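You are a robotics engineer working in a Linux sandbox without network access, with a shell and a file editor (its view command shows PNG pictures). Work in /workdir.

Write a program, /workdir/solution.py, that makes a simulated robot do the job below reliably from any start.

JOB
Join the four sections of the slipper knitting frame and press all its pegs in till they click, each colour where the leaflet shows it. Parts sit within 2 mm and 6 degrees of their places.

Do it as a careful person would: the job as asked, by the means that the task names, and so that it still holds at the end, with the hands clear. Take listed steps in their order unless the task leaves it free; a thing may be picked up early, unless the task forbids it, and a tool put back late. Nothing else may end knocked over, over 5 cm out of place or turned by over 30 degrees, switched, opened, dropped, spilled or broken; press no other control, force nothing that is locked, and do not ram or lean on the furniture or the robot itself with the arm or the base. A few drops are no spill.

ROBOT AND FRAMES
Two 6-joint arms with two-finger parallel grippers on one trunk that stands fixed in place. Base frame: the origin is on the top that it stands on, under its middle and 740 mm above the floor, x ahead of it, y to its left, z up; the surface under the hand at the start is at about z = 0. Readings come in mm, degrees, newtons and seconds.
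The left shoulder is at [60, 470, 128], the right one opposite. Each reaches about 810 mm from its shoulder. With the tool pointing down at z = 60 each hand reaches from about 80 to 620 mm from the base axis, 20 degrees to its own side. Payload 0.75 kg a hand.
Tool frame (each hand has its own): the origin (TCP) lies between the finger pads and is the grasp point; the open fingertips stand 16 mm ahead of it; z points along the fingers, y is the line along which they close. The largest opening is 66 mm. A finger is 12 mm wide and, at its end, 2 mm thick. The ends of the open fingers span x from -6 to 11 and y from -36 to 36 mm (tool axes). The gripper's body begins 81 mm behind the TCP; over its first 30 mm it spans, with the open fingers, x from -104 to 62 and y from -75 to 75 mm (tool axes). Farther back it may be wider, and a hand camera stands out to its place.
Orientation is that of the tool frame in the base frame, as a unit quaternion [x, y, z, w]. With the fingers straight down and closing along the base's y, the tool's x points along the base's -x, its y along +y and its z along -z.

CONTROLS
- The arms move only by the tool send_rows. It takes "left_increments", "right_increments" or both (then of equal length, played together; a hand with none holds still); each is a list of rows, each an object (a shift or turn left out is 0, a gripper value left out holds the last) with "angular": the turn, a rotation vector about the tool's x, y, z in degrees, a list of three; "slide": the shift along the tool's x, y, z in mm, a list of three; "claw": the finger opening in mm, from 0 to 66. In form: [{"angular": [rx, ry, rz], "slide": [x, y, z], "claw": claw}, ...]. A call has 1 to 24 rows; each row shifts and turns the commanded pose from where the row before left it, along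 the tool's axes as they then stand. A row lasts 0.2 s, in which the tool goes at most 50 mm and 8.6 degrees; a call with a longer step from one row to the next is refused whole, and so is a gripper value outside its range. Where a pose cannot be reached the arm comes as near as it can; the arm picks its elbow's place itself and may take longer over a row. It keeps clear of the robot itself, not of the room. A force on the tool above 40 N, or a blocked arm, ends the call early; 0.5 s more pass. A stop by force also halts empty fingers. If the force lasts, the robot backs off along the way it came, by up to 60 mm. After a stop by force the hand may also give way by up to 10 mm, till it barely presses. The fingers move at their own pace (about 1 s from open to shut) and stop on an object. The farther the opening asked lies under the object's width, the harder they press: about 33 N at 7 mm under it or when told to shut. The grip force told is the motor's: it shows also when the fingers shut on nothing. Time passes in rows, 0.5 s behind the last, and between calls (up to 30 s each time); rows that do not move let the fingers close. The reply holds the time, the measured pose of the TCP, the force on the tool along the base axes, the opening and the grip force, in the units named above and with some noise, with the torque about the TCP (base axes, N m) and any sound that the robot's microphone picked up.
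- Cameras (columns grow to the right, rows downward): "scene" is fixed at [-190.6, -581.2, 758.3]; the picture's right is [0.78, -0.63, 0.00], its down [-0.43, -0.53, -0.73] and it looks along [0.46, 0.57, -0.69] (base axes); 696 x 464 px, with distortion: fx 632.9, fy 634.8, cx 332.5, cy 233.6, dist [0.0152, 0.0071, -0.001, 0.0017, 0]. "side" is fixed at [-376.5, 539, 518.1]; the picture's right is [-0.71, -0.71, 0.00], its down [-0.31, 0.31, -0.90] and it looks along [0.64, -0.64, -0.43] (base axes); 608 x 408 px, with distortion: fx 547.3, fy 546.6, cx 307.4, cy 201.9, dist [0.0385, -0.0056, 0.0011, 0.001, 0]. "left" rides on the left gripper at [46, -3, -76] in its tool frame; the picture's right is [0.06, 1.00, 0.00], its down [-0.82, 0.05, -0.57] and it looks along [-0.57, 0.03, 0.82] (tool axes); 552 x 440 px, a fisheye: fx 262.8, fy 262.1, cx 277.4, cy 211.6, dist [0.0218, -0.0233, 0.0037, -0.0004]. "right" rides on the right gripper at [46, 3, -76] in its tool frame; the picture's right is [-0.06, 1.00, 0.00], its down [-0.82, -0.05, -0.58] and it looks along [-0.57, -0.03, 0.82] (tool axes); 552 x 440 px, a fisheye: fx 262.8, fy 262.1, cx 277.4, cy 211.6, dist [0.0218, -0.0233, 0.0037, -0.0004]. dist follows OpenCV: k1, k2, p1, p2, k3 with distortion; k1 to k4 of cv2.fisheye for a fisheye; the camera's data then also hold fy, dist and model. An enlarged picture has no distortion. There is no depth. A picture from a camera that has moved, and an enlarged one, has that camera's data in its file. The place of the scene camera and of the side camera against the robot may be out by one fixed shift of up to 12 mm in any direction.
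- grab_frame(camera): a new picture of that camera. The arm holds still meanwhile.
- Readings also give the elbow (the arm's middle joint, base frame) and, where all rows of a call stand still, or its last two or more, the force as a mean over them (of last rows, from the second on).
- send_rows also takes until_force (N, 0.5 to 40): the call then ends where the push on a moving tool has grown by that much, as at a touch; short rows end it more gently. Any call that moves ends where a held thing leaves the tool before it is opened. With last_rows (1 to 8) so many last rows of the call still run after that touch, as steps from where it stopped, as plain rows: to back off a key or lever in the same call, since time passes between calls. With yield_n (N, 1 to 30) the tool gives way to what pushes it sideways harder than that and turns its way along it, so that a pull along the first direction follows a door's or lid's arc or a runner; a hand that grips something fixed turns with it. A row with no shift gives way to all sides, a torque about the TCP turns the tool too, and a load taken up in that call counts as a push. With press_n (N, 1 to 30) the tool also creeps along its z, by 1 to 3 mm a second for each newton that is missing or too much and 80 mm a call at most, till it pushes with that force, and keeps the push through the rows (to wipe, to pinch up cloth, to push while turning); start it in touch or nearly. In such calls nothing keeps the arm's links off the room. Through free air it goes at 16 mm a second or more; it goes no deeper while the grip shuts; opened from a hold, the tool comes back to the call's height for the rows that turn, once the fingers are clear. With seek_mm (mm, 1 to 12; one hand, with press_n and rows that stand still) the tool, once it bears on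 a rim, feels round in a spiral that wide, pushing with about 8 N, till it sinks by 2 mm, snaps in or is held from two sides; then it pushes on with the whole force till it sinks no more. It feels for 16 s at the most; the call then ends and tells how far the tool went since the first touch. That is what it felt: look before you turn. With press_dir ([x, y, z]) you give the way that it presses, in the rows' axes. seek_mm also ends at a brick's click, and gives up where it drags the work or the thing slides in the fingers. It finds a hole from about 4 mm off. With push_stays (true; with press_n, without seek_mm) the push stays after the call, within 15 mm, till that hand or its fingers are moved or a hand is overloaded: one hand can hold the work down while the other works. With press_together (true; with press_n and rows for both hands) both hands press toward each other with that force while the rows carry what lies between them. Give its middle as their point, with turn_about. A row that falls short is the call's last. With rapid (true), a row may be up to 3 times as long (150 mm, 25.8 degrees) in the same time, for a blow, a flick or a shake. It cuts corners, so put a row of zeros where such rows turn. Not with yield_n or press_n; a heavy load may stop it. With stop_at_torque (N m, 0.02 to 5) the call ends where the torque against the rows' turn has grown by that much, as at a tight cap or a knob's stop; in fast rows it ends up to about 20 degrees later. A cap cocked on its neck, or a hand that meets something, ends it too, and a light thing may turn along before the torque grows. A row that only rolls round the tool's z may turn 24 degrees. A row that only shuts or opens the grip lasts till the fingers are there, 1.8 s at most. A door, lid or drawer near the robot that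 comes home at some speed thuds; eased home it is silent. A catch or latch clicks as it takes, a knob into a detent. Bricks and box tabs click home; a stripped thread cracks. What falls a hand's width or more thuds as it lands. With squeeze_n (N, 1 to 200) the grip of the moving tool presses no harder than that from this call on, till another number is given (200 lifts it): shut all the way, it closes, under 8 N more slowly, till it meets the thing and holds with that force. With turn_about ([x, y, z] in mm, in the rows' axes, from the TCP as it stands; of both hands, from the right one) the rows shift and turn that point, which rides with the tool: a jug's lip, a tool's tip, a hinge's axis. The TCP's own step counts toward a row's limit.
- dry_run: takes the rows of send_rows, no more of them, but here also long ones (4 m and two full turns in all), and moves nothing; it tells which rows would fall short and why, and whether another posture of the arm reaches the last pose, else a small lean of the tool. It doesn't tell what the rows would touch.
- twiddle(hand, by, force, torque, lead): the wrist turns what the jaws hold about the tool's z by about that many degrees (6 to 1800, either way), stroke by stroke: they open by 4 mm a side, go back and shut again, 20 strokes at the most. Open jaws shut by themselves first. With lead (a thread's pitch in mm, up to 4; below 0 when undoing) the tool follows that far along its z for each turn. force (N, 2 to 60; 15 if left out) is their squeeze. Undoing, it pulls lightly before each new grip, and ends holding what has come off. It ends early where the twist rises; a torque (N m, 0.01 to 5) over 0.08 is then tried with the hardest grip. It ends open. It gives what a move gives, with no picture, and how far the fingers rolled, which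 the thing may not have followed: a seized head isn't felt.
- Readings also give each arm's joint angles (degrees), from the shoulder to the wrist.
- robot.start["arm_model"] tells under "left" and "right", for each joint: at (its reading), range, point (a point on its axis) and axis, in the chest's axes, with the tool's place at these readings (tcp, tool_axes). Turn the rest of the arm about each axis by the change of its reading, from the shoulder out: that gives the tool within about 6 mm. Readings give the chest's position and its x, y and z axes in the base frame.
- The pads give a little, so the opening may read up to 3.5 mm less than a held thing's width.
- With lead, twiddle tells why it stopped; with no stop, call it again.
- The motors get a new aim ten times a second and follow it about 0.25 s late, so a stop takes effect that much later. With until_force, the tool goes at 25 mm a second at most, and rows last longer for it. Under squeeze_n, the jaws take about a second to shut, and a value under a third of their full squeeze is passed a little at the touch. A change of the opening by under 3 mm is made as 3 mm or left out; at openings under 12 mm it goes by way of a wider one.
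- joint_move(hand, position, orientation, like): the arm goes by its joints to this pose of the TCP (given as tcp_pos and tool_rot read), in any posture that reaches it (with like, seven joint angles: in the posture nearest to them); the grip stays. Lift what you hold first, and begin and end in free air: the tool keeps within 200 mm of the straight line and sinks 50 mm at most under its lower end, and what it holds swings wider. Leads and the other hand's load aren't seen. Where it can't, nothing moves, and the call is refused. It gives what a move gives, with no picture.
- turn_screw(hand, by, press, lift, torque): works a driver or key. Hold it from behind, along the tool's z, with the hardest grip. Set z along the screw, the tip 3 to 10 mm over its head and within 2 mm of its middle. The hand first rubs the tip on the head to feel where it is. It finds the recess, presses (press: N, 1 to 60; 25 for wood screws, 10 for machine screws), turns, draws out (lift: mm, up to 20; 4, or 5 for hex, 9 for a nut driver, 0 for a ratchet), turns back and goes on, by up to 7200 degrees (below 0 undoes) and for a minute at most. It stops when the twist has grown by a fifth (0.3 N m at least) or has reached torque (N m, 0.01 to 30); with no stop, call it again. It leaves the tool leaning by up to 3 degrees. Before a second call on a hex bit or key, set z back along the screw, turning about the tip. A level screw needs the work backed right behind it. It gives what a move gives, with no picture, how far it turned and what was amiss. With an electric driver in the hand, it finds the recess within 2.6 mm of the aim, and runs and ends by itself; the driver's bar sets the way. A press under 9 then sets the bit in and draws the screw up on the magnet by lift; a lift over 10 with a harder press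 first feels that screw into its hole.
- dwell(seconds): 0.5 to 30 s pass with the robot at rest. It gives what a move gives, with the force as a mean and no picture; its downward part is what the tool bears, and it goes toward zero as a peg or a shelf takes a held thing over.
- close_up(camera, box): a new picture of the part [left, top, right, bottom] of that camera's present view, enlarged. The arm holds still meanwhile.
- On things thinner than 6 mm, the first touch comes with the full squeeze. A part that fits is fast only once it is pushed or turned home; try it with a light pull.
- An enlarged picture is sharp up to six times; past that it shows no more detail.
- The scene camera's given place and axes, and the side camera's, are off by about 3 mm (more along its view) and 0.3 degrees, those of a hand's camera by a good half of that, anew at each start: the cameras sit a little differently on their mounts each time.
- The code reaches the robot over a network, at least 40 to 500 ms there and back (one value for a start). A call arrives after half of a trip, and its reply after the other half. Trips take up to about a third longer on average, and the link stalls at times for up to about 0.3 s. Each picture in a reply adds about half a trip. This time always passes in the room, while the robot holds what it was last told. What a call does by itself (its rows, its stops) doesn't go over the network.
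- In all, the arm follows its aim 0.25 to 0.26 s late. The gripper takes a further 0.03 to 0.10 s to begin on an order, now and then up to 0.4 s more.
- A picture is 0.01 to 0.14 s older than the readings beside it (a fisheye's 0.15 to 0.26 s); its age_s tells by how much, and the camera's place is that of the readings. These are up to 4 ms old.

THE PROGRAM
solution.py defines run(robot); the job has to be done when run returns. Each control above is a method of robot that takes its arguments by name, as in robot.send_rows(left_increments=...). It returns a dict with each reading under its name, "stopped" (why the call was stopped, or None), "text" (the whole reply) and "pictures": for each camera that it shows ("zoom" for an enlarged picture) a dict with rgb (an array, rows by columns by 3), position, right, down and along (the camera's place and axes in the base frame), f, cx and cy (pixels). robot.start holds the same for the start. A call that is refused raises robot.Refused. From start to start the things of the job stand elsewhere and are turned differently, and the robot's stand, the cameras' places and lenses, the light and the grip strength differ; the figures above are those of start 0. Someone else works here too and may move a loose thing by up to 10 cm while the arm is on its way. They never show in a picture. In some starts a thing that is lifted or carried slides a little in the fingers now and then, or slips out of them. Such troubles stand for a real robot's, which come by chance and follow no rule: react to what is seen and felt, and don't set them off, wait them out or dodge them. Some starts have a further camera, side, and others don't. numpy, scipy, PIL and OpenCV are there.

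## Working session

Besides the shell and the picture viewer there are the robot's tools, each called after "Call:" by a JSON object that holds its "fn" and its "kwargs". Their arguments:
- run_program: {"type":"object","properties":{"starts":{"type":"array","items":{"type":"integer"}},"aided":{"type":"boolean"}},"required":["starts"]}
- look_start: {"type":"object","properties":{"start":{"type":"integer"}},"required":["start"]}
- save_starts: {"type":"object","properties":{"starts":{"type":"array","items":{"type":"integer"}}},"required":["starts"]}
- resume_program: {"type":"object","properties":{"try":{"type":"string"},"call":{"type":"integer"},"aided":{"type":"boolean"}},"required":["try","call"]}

Start 0 reads:
t: 0.0
left_tcp_pos: [334.3, 113.1, 258.7]
left_tool_rot: [0.003, 1.0, 0.009, -0.006]
left_contact_force: [0.8, -0.9, 0.1]
left_wrist_torque: [0.04, 0.04, 0.0]
left_opening: 66.0
left_gripper_force: 0.1
left_joint angles: [52.4, 21.0, 0.0, 55.1, 0.0, 105.1, 52.1]
left_elbow: [160.1, 341.0, 387.0]
right_tcp_pos: [326.6, -130.4, 220.8]
right_tool_rot: [-0.004, 1.0, -0.008, -0.008]
right_contact_force: [0.6, -0.2, -0.2]
right_wrist_torque: [-0.01, 0.01, 0.02]
right_opening: 66.0
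right_gripper_force: 0.0
right_joint angles: [51.8, 15.4, 0.0, 71.0, 0.1, 95.0, 51.2]
right_elbow: [145.1, -362.0, 400.9]
chest position: [0.1, 0.1, 128.0]
chest axes: [[1.0, 0.0, 0.0], [0.0, 1.0, 0.0], [0.0, 0.0, 1.0]]
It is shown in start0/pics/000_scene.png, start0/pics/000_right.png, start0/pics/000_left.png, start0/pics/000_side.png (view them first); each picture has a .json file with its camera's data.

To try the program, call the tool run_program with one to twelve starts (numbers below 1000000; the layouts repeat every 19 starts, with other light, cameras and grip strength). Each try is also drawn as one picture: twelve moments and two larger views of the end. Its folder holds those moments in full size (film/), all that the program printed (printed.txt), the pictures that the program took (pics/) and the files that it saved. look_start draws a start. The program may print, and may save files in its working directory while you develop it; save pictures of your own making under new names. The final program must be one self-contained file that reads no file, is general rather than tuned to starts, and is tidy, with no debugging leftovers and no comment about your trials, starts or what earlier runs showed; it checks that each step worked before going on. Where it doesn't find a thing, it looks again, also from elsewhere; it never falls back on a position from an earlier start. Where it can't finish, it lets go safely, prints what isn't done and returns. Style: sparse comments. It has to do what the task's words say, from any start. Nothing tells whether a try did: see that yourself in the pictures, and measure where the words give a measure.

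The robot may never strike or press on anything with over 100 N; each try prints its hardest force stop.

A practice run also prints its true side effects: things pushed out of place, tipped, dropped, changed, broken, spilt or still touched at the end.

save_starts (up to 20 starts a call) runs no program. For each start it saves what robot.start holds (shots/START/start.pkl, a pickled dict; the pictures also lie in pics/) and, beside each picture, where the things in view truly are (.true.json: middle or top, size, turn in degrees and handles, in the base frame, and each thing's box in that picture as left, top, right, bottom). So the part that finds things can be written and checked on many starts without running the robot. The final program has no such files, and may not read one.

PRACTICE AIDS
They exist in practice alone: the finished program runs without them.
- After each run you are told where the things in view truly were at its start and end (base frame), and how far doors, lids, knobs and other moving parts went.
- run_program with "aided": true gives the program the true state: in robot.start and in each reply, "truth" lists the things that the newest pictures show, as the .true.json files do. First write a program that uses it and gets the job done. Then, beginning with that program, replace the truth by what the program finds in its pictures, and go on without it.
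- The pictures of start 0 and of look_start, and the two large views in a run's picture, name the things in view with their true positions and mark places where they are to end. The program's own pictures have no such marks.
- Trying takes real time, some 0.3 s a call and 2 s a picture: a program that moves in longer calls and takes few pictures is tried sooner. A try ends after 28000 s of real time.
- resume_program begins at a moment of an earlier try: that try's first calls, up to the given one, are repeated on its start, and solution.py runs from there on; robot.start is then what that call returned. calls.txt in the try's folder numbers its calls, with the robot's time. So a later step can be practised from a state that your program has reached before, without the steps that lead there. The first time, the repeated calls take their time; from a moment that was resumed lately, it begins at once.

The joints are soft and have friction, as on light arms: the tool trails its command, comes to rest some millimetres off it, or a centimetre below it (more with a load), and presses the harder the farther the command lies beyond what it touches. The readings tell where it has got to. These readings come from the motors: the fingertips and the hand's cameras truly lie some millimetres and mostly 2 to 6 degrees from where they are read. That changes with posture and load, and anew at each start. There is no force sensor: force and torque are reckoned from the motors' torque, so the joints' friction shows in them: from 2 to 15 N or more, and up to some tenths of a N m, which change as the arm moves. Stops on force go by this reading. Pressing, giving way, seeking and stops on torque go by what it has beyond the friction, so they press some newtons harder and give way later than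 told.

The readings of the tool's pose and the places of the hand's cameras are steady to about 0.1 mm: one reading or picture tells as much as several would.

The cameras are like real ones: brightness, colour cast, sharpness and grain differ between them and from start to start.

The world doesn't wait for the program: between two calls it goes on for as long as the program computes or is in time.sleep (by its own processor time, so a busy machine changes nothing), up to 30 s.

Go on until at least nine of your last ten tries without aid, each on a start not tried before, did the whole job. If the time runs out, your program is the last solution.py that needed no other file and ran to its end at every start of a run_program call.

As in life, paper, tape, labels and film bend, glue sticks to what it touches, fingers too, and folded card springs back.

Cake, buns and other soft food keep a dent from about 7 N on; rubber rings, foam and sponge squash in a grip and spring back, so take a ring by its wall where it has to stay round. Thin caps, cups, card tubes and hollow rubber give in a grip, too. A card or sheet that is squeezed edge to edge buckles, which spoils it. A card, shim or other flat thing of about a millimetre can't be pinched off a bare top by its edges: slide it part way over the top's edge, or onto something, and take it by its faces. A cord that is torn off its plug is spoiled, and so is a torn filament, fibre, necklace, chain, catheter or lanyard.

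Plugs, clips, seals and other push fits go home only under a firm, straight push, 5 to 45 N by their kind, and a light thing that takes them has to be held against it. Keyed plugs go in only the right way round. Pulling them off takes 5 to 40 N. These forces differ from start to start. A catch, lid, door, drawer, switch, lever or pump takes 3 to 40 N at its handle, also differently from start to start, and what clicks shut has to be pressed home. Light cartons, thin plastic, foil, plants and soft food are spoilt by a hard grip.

```bash
cd /workdir; ls -laR . | head -50; for f in start0/pics/*.json; do echo $f; cat $f; echo; done; nproc; free -g; python3 -c "import cv2, scipy, numpy, sys; print(cv2.__version__, scipy.__version__, numpy.__version__, sys.version)"; pip list 2>/dev/null
```

```text
.:
total 16
drwxr-xr-x  4 agent agent 4096 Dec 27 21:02 .
drwxr-xr-x 22 root  root  4096 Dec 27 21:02 ..
drwxr-xr-x  2 agent agent 4096 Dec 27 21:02 pics
drwxr-xr-x  3 agent agent 4096 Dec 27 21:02 start0

./pics:
total 8
drwxr-xr-x 2 agent agent 4096 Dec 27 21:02 .
drwxr-xr-x 4 agent agent 4096 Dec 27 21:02 ..

./start0:
total 12
drwxr-xr-x 3 agent agent 4096 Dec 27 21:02 .
drwxr-xr-x 4 agent agent 4096 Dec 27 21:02 ..
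drwxr-xr-x 2 agent agent 4096 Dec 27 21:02 pics

./start0/pics:
total 1592
drwxr-xr-x 2 agent agent   4096 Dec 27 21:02 .
drwxr-xr-x 3 agent agent   4096 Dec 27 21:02 ..
-rw-r--r-- 1 agent agent    270 Jan  1  1970 000_left.json
-rw-r--r-- 1 agent agent 359065 Jan  1  1970 000_left.png
-rw-r--r-- 1 agent agent    273 Jan  1  1970 000_right.json
-rw-r--r-- 1 agent agent 357577 Jan  1  1970 000_right.png
-rw-r--r-- 1 agent agent    273 Jan  1  1970 000_scene.json
-rw-r--r-- 1 agent agent 544511 Jan  1  1970 000_scene.png
-rw-r--r-- 1 agent agent    274 Jan  1  1970 000_side.json
-rw-r--r-- 1 agent agent 337153 Jan  1  1970 000_side.png
start0/pics/000_left.json
{"position": [288.9, 109.5, 335.8], "right": [-0.0537, 0.9984, 0.0167], "down": [0.8245, 0.035, 0.5648], "along": [0.5633, 0.0441, -0.825], "f": 262.8, "cx": 277.4, "cy": 211.6, "fy": 262.1, "dist": [0.0218, -0.0233, 0.0037, -0.0004], "model": "fisheye", "age_s": 0.239}
start0/pics/000_right.json
{"position": [280.8, -127.1, 298.3], "right": [0.0502, 0.9986, -0.0179], "down": [0.8263, -0.0315, 0.5623], "along": [0.561, -0.043, -0.8267], "f": 262.8, "cx": 277.4, "cy": 211.6, "fy": 262.1, "dist": [0.0218, -0.0233, 0.0037, -0.0004], "model": "fisheye", "age_s": 0.222}
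start0/pics/000_scene.json
{"position": [-190.6, -581.2, 758.3], "right": [0.7791, -0.6269, 0.0], "down": [-0.4296, -0.534, -0.7282], "along": [0.4565, 0.5674, -0.6854], "f": 632.9, "cx": 332.5, "cy": 233.6, "fy": 634.8, "dist": [0.0152, 0.0071, -0.001, 0.0017, 0], "model": "radial", "age_s": 0.129}
start0/pics/000_side.json
{"position": [-376.5, 539.0, 518.1], "right": [-0.7053, -0.7089, 0.0], "down": [-0.3082, 0.3066, -0.9006], "along": [0.6384, -0.6351, -0.4347], "f": 547.3, "cx": 307.4, "cy": 201.9, "fy": 546.6, "dist": [0.0385, -0.0056, 0.0011, 0.001, 0], "model": "radial", "age_s": 0.107}
2
               total        used        free      shared  buff/cache   available
Mem:               3           0           3           0           0           3
Swap:              0           0           0
4.12.0 1.16.1 2.3.5 3.13.15 (main, Aug  5 2026, 12:25:43) [GCC 15.3.0]
```

View /workdir/start0/pics/000_scene.png

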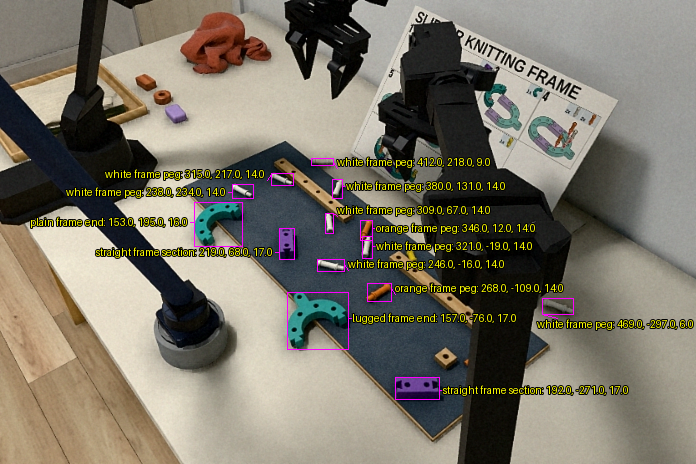

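View /workdir/start0/pics/000_right.png

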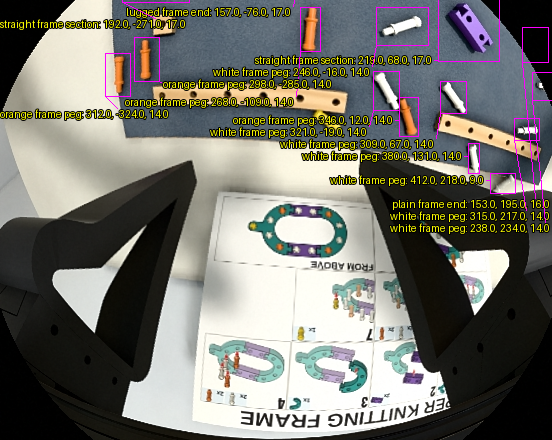

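View /workdir/start0/pics/000_left.png

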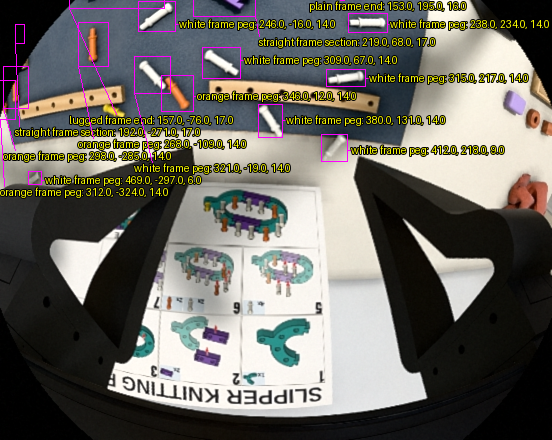

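View /workdir/start0/pics/000_side.png

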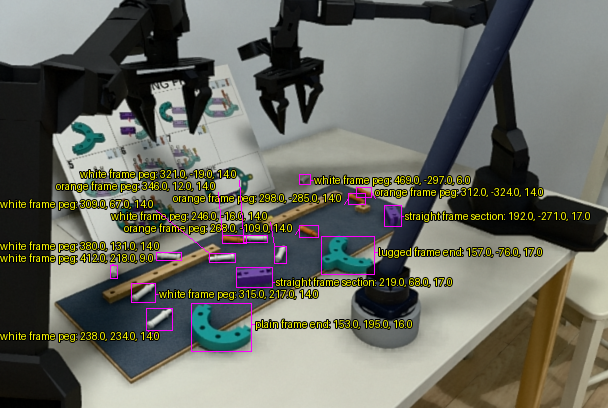

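Call:
{"fn": "save_starts", "kwargs": {"starts": [0,1,2,3,4,5,6,7,8,9,10,11,12,13,14,15,16,17,18]}}

```text
shots/0: start.pkl, pics/000_scene.true.json, pics/000_right.true.json, pics/000_left.true.json, pics/000_side.true.json
shots/1: start.pkl, pics/000_scene.true.json, pics/000_right.true.json, pics/000_left.true.json, pics/000_side.true.json
shots/2: start.pkl, pics/000_scene.true.json, pics/000_right.true.json, pics/000_left.true.json, pics/000_side.true.json
shots/3: start.pkl, pics/000_scene.true.json, pics/000_right.true.json, pics/000_left.true.json, pics/000_side.true.json
shots/4: start.pkl, pics/000_scene.true.json, pics/000_right.true.json, pics/000_left.true.json, pics/000_side.true.json
shots/5: start.pkl, pics/000_scene.true.json, pics/000_right.true.json, pics/000_left.true.json, pics/000_side.true.json
shots/6: start.pkl, pics/000_scene.true.json, pics/000_right.true.json, pics/000_left.true.json, pics/000_side.true.json
shots/7: start.pkl, pics/000_scene.true.json, pics/000_right.true.json, pics/000_left.true.json, pics/000_side.true.json
shots/8: start.pkl, pics/000_scene.true.json, pics/000_right.true.json, pics/000_left.true.json, pics/000_side.true.json
shots/9: start.pkl, pics/000_scene.true.json, pics/000_right.true.json, pics/000_left.true.json, pics/000_side.true.json
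shots/10: start.pkl, pics/000_scene.true.json, pics/000_right.true.json, pics/000_left.true.json, pics/000_side.true.json
shots/11: start.pkl, pics/000_scene.true.json, pics/000_right.true.json, pics/000_left.true.json, pics/000_side.true.json
shots/12: start.pkl, pics/000_scene.true.json, pics/000_right.true.json, pics/000_left.true.json, pics/000_side.true.json
shots/13: start.pkl, pics/000_scene.true.json, pics/000_right.true.json, pics/000_left.true.json, pics/000_side.true.json
shots/14: start.pkl, pics/000_scene.true.json, pics/000_right.true.json, pics/000_left.true.json, pics/000_side.true.json
shots/15: start.pkl, pics/000_scene.true.json, pics/000_right.true.json, pics/000_left.true.json, pics/000_side.true.json
shots/16: start.pkl, pics/000_scene.true.json, pics/000_right.true.json, pics/000_left.true.json, pics/000_side.true.json
shots/17: start.pkl, pics/000_scene.true.json, pics/000_right.true.json, pics/000_left.true.json, pics/000_side.true.json
shots/18: start.pkl, pics/000_scene.true.json, pics/000_right.true.json, pics/000_left.true.json, pics/000_side.true.json
```

```bash
cd /workdir; ls shots/0 shots/0/pics; cat shots/0/pics/000_scene.true.json; echo; python3 -c "
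import pickle
s=pickle.load(open('shots/0/start.pkl','rb'))
for k,v in s.items():
    if k=='pictures':
        for c,p in v.items(): print(c,{a:(b if a!='rgb' else b.shape) for a,b in p.items()})
    else: print(k,v)
"
```

```text
shots/0:
pics
start.pkl

shots/0/pics:
000_left.json
000_left.png
000_left.true.json
000_right.json
000_right.png
000_right.true.json
000_scene.json
000_scene.png
000_scene.true.json
000_side.json
000_side.png
000_side.true.json
{"time_s": 0.0, "things": [{"name": "lugged frame end", "centre": [157.0, -76.0, 17.0], "size": [78.0, 94.0, 18.0], "yaw": 80.0, "tilt": 9, "foot_top_z": [0.0, 34.0], "box": [287, 292, 348, 349]}, {"name": "plain frame end", "centre": [153.0, 195.0, 16.0], "size": [54.0, 94.0, 18.0], "yaw": 105.0, "tilt": 10, "foot_top_z": [-2.0, 34.0], "box": [194, 202, 242, 246]}, {"name": "straight frame section", "centre": [192.0, -271.0, 17.0], "size": [56.0, 22.0, 18.0], "yaw": -38.0, "tilt": 0, "foot_top_z": [8.0, 26.0], "box": [395, 377, 439, 399]}, {"name": "straight frame section", "centre": [219.0, 68.0, 17.0], "size": [56.0, 22.0, 18.0], "yaw": -124.0, "tilt": 0, "foot_top_z": [8.0, 26.0], "box": [279, 228, 294, 259]}, {"name": "orange frame peg", "centre": [268.0, -109.0, 14.0], "size": [12.0, 12.0, 45.0], "yaw": -90.0, "tilt": 90, "foot_top_z": [6.0, 21.0], "box": [367, 283, 391, 301]}, {"name": "white frame peg", "centre": [380.0, 131.0, 14.0], "size": [12.0, 12.0, 45.0], "yaw": 126.0, "tilt": 90, "foot_top_z": [6.0, 21.0], "box": [332, 179, 342, 198]}, {"name": "white frame peg", "centre": [246.0, -16.0, 14.0], "size": [12.0, 12.0, 45.0], "yaw": -147.0, "tilt": 90, "foot_top_z": [6.0, 21.0], "box": [317, 259, 344, 271]}, {"name": "orange frame peg", "centre": [298.0, -285.0, 14.0], "size": [12.0, 12.0, 45.0], "yaw": -93.0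, "tilt": 90, "foot_top_z": [6.0, 21.0]}, {"name": "white frame peg", "centre": [315.0, 217.0, 14.0], "size": [12.0, 12.0, 45.0], "yaw": -162.0, "tilt": 90, "foot_top_z": [6.0, 21.0], "box": [271, 173, 293, 185]}, {"name": "white frame peg", "centre": [412.0, 218.0, 9.0], "size": [12.0, 12.0, 45.0], "yaw": 66.0, "tilt": 75, "foot_top_z": [-3.0, 21.0], "box": [311, 158, 333, 165]}, {"name": "orange frame peg", "centre": [346.0, 12.0, 14.0], "size": [12.0, 12.0, 45.0], "yaw": 122.0, "tilt": 90, "foot_top_z": [6.0, 21.0], "box": [360, 220, 372, 240]}, {"name": "white frame peg", "centre": [238.0, 234.0, 14.0], "size": [12.0, 12.0, 45.0], "yaw": -166.0, "tilt": 90, "foot_top_z": [6.0, 21.0], "box": [232, 184, 253, 198]}, {"name": "white frame peg", "centre": [309.0, 67.0, 14.0], "size": [12.0, 12.0, 45.0], "yaw": 147.0, "tilt": 90, "foot_top_z": [6.0, 21.0], "box": [325, 213, 333, 233]}, {"name": "orange frame peg", "centre": [312.0, -324.0, 14.0], "size": [12.0, 12.0, 45.0], "yaw": -98.0, "tilt": 90, "foot_top_z": [6.0, 21.0]}, {"name": "white frame peg", "centre": [321.0, -19.0, 14.0], "size": [12.0, 12.0, 45.0], "yaw": 131.0, "tilt": 90, "foot_top_z": [6.0, 21.0], "box": [362, 236, 372, 258]}, {"name": "white frame peg", "centre": [469.0, -297.0, 6.0], "size": [12.0, 12.0, 45.0], "yaw": 113.0, "tilt": 90, "foot_top_z": [0.0, 12.0], "box": [542, 298, 573, 314]}]}
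stopped None
text t: 0.0
left_tcp_pos: [334.3, 113.1, 258.7]
left_tool_rot: [0.003, 1.0, 0.009, -0.006]
left_contact_force: [0.8, -0.9, 0.1]
left_wrist_torque: [0.04, 0.04, 0.0]
left_opening: 66.0
left_gripper_force: 0.1
left_joint angles: [52.4, 21.0, 0.0, 55.1, 0.0, 105.1, 52.1]
left_elbow: [160.1, 341.0, 387.0]
right_tcp_pos: [326.6, -130.4, 220.8]
right_tool_rot: [-0.004, 1.0, -0.008, -0.008]
right_contact_force: [0.6, -0.2, -0.2]
right_wrist_torque: [-0.01, 0.01, 0.02]
right_opening: 66.0
right_gripper_force: 0.0
right_joint angles: [51.8, 15.4, 0.0, 71.0, 0.1, 95.0, 51.2]
right_elbow: [145.1, -362.0, 400.9]
chest position: [0.1, 0.1, 128.0]
chest axes: [[1.0, 0.0, 0.0], [0.0, 1.0, 0.0], [0.0, 0.0, 1.0]]
t 0.0
left_tcp_pos [334.3, 113.1, 258.7]
left_tool_rot [0.003, 1.0, 0.009, -0.006]
left_contact_force [0.8, -0.9, 0.1]
left_wrist_torque [0.04, 0.04, 0.0]
left_opening 66.0
left_gripper_force 0.1
left_joint angles [52.4, 21.0, 0.0, 55.1, 0.0, 105.1, 52.1]
left_elbow [160.1, 341.0, 387.0]
right_tcp_pos [326.6, -130.4, 220.8]
right_tool_rot [-0.004, 1.0, -0.008, -0.008]
right_contact_force [0.6, -0.2, -0.2]
right_wrist_torque [-0.01, 0.01, 0.02]
right_opening 66.0
right_gripper_force 0.0
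right_joint angles [51.8, 15.4, 0.0, 71.0, 0.1, 95.0, 51.2]
right_elbow [145.1, -362.0, 400.9]
chest position [0.1, 0.1, 128.0]
chest axes [[1.0, 0.0, 0.0], [0.0, 1.0, 0.0], [0.0, 0.0, 1.0]]
scene {'position': array([-190.6, -581.2,  758.3]), 'right': array([ 0.7791, -0.6269,  0.    ]), 'down': array([-0.4296, -0.534 , -0.7282]), 'along': array([ 0.4565,  0.5674, -0.6854]), 'f': 632.9, 'cx': 332.5, 'cy': 233.6, 'fy': 634.8, 'dist': array([ 0.0152,  0.0071, -0.001 ,  0.0017,  0.    ]), 'model': 'radial', 'age_s': 0.129, 'rgb': (464, 696, 3)}
right {'position': array([ 280.8, -127.1,  298.3]), 'right': array([ 0.0502,  0.9986, -0.0179]), 'down': array([ 0.8263, -0.0315,  0.5623]), 'along': array([ 0.561 , -0.043 , -0.8267]), 'f': 262.8, 'cx': 277.4, 'cy': 211.6, 'fy': 262.1, 'dist': array([ 0.0218, -0.0233,  0.0037, -0.0004]), 'model': 'fisheye', 'age_s': 0.222, 'rgb': (440, 552, 3)}
left {'position': array([288.9, 109.5, 335.8]), 'right': array([-0.0537,  0.9984,  0.0167]), 'down': array([0.8245, 0.035 , 0.5648]), 'along': array([ 0.5633,  0.0441, -0.825 ]), 'f': 262.8, 'cx': 277.4, 'cy': 211.6, 'fy': 262.1, 'dist': array([ 0.0218, -0.0233,  0.0037, -0.0004]), 'model': 'fisheye', 'age_s': 0.239, 'rgb': (440, 552, 3)}
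side {'position': array([-376.5,  539. ,  518.1]), 'right': array([-0.7053, -0.7089,  0.    ]), 'down': array([-0.3082,  0.3066, -0.9006]), 'along': array([ 0.6384, -0.6351, -0.4347]), 'f': 547.3, 'cx': 307.4, 'cy': 201.9, 'fy': 546.6, 'dist': array([ 0.0385, -0.0056,  0.0011,  0.001 ,  0.    ]), 'model': 'radial', 'age_s': 0.107, 'rgb': (408, 608, 3)}
arm_model {'left': {'at': [52.44, 21.04, 0.0, 55.1, 0.03, 105.11, 52.07], 'range': [[-175.0, 175.0], [-104.0, 70.0], [0.0, 0.0], [2.0, 178.0], [-175.0, 175.0], [-105.0, 126.0], [-175.0, 175.0]], 'point': [[60.0, 470.0, -48.0], [60.0, 470.0, 0.0], [60.0, 470.0, 0.0], [159.5, 340.6, 258.7], [277.9, 186.6, 306.6], [337.1, 109.7, 330.5], [335.6, 111.5, 225.8]], 'axis': [[0.0, 0.0, -1.0], [0.7927, 0.6096, 0.0], [0.0, 0.0, 0.0], [0.7927, 0.6096, 0.0], [-0.5918, 0.7697, -0.2396], [0.7928, 0.6095, -0.0005], [0.0136, -0.0169, 0.9998]], 'slides': [False, False, False, False, False, False, False], 'tcp': [334.4, 113.1, 130.8], 'tool_axes': [[-0.9999, 0.0057, 0.0129], [0.006, 0.9998, 0.0169], [-0.0128, 0.0169, -0.9998]]}, 'right': {'at': [51.81, 15.38, 0.0, 70.97, 0.15, 94.96, 51.25], 'range': [[-175.0, 175.0], [-104.0, 70.0], [0.0, 0.0], [2.0, 178.0], [-175.0, 175.0], [-105.0, 126.0], [-175.0, 175.0]], 'point': [[60.0, -470.0, -48.0], [60.0, -470.0, 0.0], [60.0, -470.0, 0.0], [144.7, -362.3, 273.5], [268.1, -205.5, 286.2], [329.8, -127.0, 292.6], [328.1, -128.7, 187.9]], 'axis': [[0.0, 0.0, 1.0], [-0.786, 0.6183, 0.0], [0.0, 0.0, 0.0], [-0.786, 0.6183, 0.0], [0.617, 0.7844, 0.0636], [-0.7861, 0.6181, 0.0026], [-0.0162, -0.0165, -0.9997]], 'slides': [False, False, False, False, False, False, False], 'tcp': [326.6, -130.3, 92.9], 'tool_axes': [[-0.9998, -0.0091, 0.0156], [-0.0094, 0.9998, -0.0163], [-0.0154, -0.0165, -0.9997]]}}
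```

```bash
cd /workdir; mkdir -p v; python3 -c "
import pickle,cv2,numpy as np
ims=[]
for i in range(19):
    s=pickle.load(open(f'shots/{i}/start.pkl','rb'))
    im=s['pictures']['scene']['rgb']
    print(i,im.shape,[ (c,p['rgb'].shape, np.round(p['position'])) for c,p in s['pictures'].items()], s['left_tcp_pos'], s['right_tcp_pos'], s['chest position'], s['arm_model']['left']['point'][0])
    im=cv2.resize(im,(696,464)).copy()
    cv2.putText(im,str(i),(10,30),0,1,(255,0,0),2)
    ims.append(im)
ims.append(ims[0]*0)
for k in range(5):
    a=np.vstack([np.hstack(ims[4*k:4*k+2]),np.hstack(ims[4*k+2:4*k+4])])
    cv2.imwrite(f'v/sc{k}.png',a[:,:,::-1])
"
```

```text
0 (464, 696, 3) [('scene', (464, 696, 3), array([-191., -581.,  758.])), ('right', (440, 552, 3), array([ 281., -127.,  298.])), ('left', (440, 552, 3), array([289., 110., 336.])), ('side', (408, 608, 3), array([-376.,  539.,  518.]))] [334.3, 113.1, 258.7] [326.6, -130.4, 220.8] [0.1, 0.1, 128.0] [60.0, 470.0, -48.0]
1 (464, 696, 3) [('scene', (464, 696, 3), array([-291., -452.,  745.])), ('right', (440, 552, 3), array([ 287., -250.,  300.])), ('left', (440, 552, 3), array([302.,  56., 297.])), ('side', (408, 608, 3), array([  67.,  101., 1048.]))] [347.4, 59.8, 219.8] [332.4, -252.9, 222.4] [-0.2, 0.1, 127.8] [60.0, 470.0, -48.0]
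2 (464, 696, 3) [('scene', (464, 696, 3), array([352., 747., 713.])), ('right', (440, 552, 3), array([ 284., -121.,  298.])), ('left', (440, 552, 3), array([256., 181., 371.])), ('side', (408, 608, 3), array([-379., -567.,  402.]))] [302.3, 184.5, 293.9] [328.9, -124.0, 221.1] [-0.0, 0.1, 128.1] [60.0, 470.0, -48.0]
3 (464, 696, 3) [('scene', (464, 696, 3), array([ -72., -351.,  899.])), ('right', (440, 552, 3), array([ 309., -216.,  299.])), ('left', (440, 552, 3), array([292.,  98., 298.])), ('side', (408, 608, 3), array([-384., -543.,  318.]))] [337.7, 102.5, 220.6] [354.2, -220.0, 221.8] [0.0, -0.2, 128.2] [60.0, 470.0, -48.0]
4 (464, 696, 3) [('scene', (464, 696, 3), array([-348.,  546., 1098.])), ('right', (440, 552, 3), array([ 264., -166.,  345.])), ('left', (440, 552, 3), array([301.,  60., 296.])), ('side', (408, 608, 3), array([  64., -751.,  464.]))] [346.3, 64.0, 219.5] [310.0, -169.3, 267.8] [0.1, -0.1, 128.0] [60.0, 470.0, -48.0]
5 (464, 696, 3) [('scene', (464, 696, 3), array([-204.,  481.,  703.])), ('right', (440, 552, 3), array([ 262., -170.,  363.])), ('left', (440, 552, 3), array([276., 144., 298.])), ('side', (408, 608, 3), array([126., 826., 306.]))] [321.3, 147.2, 221.4] [307.4, -174.3, 285.9] [0.2, -0.1, 128.0] [60.0, 470.0, -48.0]
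6 (464, 696, 3) [('scene', (464, 696, 3), array([536., 594., 778.])), ('right', (440, 552, 3), array([302., -54., 297.])), ('left', (440, 552, 3), array([244., 201., 390.])), ('side', (408, 608, 3), array([  11., -178.,  977.]))] [289.8, 204.7, 312.6] [346.8, -57.3, 219.7] [-0.0, 0.0, 128.1] [60.0, 470.0, -48.0]
7 (464, 696, 3) [('scene', (464, 696, 3), array([414., 788., 642.])), ('right', (440, 552, 3), array([ 289., -107.,  298.])), ('left', (440, 552, 3), array([249., 193., 361.])), ('side', (408, 608, 3), array([-225., -588.,  372.]))] [294.9, 196.5, 284.1] [334.0, -110.9, 220.8] [0.1, 0.1, 128.0] [60.0, 470.0, -48.0]
8 (464, 696, 3) [('scene', (464, 696, 3), array([-366.,  522., 1192.])), ('right', (440, 552, 3), array([241.,  -1., 296.])), ('left', (440, 552, 3), array([264., 354., 376.])), ('side', (408, 608, 3), array([124., 894., 332.]))] [308.6, 357.0, 298.5] [287.8, -5.3, 219.5] [0.2, 0.0, 127.8] [60.0, 470.0, -48.0]
9 (464, 696, 3) [('scene', (464, 696, 3), array([-349.,  564.,  664.])), ('right', (440, 552, 3), array([297., -77., 298.])), ('left', (440, 552, 3), array([238., 209., 397.])), ('side', (408, 608, 3), array([ 75., 903., 358.]))] [283.2, 212.6, 319.3] [342.1, -79.9, 220.5] [0.0, -0.1, 127.9] [60.0, 470.0, -48.0]
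10 (464, 696, 3) [('scene', (464, 696, 3), array([526., 696., 652.])), ('right', (440, 552, 3), array([ 289., -103.,  298.])), ('left', (440, 552, 3), array([275., 144., 327.])), ('side', (408, 608, 3), array([-351., -617.,  314.]))] [320.8, 148.4, 250.2] [335.3, -106.1, 220.7] [0.0, -0.0, 127.9] [60.0, 470.0, -48.0]
11 (464, 696, 3) [('scene', (464, 696, 3), array([-339.,  859.,  838.])), ('right', (440, 552, 3), array([ 224., -227.,  396.])), ('left', (440, 552, 3), array([304.,  40., 297.])), ('side', (408, 608, 3), array([  42., -856.,  339.]))] [350.0, 44.1, 219.9] [269.0, -230.0, 319.4] [-0.0, -0.2, 127.9] [60.0, 470.0, -48.0]
12 (464, 696, 3) [('scene', (464, 696, 3), array([-288.,  826., 1488.])), ('right', (440, 552, 3), array([ 292., -100.,  325.])), ('left', (440, 552, 3), array([275., 145., 298.])), ('side', (408, 608, 3), array([103., 782., 502.]))] [320.3, 149.5, 220.9] [336.4, -104.2, 248.2] [-0.0, 0.0, 128.0] [60.0, 470.0, -48.0]
13 (464, 696, 3) [('scene', (464, 696, 3), array([-456.,  604., 1043.])), ('right', (440, 552, 3), array([303., -37., 296.])), ('left', (440, 552, 3), array([230., 219., 391.])), ('side', (408, 608, 3), array([ 331., -821.,  350.]))] [275.5, 222.3, 313.4] [348.9, -41.0, 219.4] [0.0, 0.1, 128.1] [60.0, 470.0, -48.0]
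14 (464, 696, 3) [('scene', (464, 696, 3), array([-336.,  694.,  970.])), ('right', (440, 552, 3), array([ 280., -129.,  348.])), ('left', (440, 552, 3), array([288., 113., 298.])), ('side', (408, 608, 3), array([110., 774., 493.]))] [332.8, 116.5, 220.6] [326.5, -133.4, 270.8] [0.1, 0.0, 128.1] [60.0, 470.0, -48.0]
15 (464, 696, 3) [('scene', (464, 696, 3), array([552., 523., 851.])), ('right', (440, 552, 3), array([300., -58., 297.])), ('left', (440, 552, 3), array([242., 204., 374.])), ('side', (408, 608, 3), array([-479., -812.,  560.]))] [287.0, 208.1, 297.2] [345.3, -62.7, 219.8] [-0.2, -0.1, 128.0] [60.0, 470.0, -48.0]
16 (464, 696, 3) [('scene', (464, 696, 3), array([-267., -538.,  805.])), ('right', (440, 552, 3), array([ 293., -423.,  348.])), ('left', (440, 552, 3), array([351., 466., 340.])), ('side', (408, 608, 3), array([-380.,  703.,  528.]))] [395.9, 468.9, 263.0] [337.6, -425.5, 270.6] [0.0, 0.0, 128.1] [60.0, 470.0, -48.0]
17 (464, 696, 3) [('scene', (464, 696, 3), array([-704., -945., 1192.])), ('right', (440, 552, 3), array([ 284., -118.,  298.])), ('left', (440, 552, 3), array([276., 140., 298.])), ('side', (408, 608, 3), array([-724.,  809.,  461.]))] [322.3, 143.8, 221.4] [329.7, -121.7, 220.7] [0.0, 0.1, 128.0] [60.0, 470.0, -48.0]
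18 (464, 696, 3) [('scene', (464, 696, 3), array([-598., 1050., 1258.])), ('right', (440, 552, 3), array([299., -68., 297.])), ('left', (440, 552, 3), array([312., 214., 299.])), ('side', (408, 608, 3), array([-277., -655.,  392.]))] [356.8, 218.6, 221.8] [344.1, -72.0, 220.0] [-0.2, -0.0, 128.0] [60.0, 470.0, -48.0]
```

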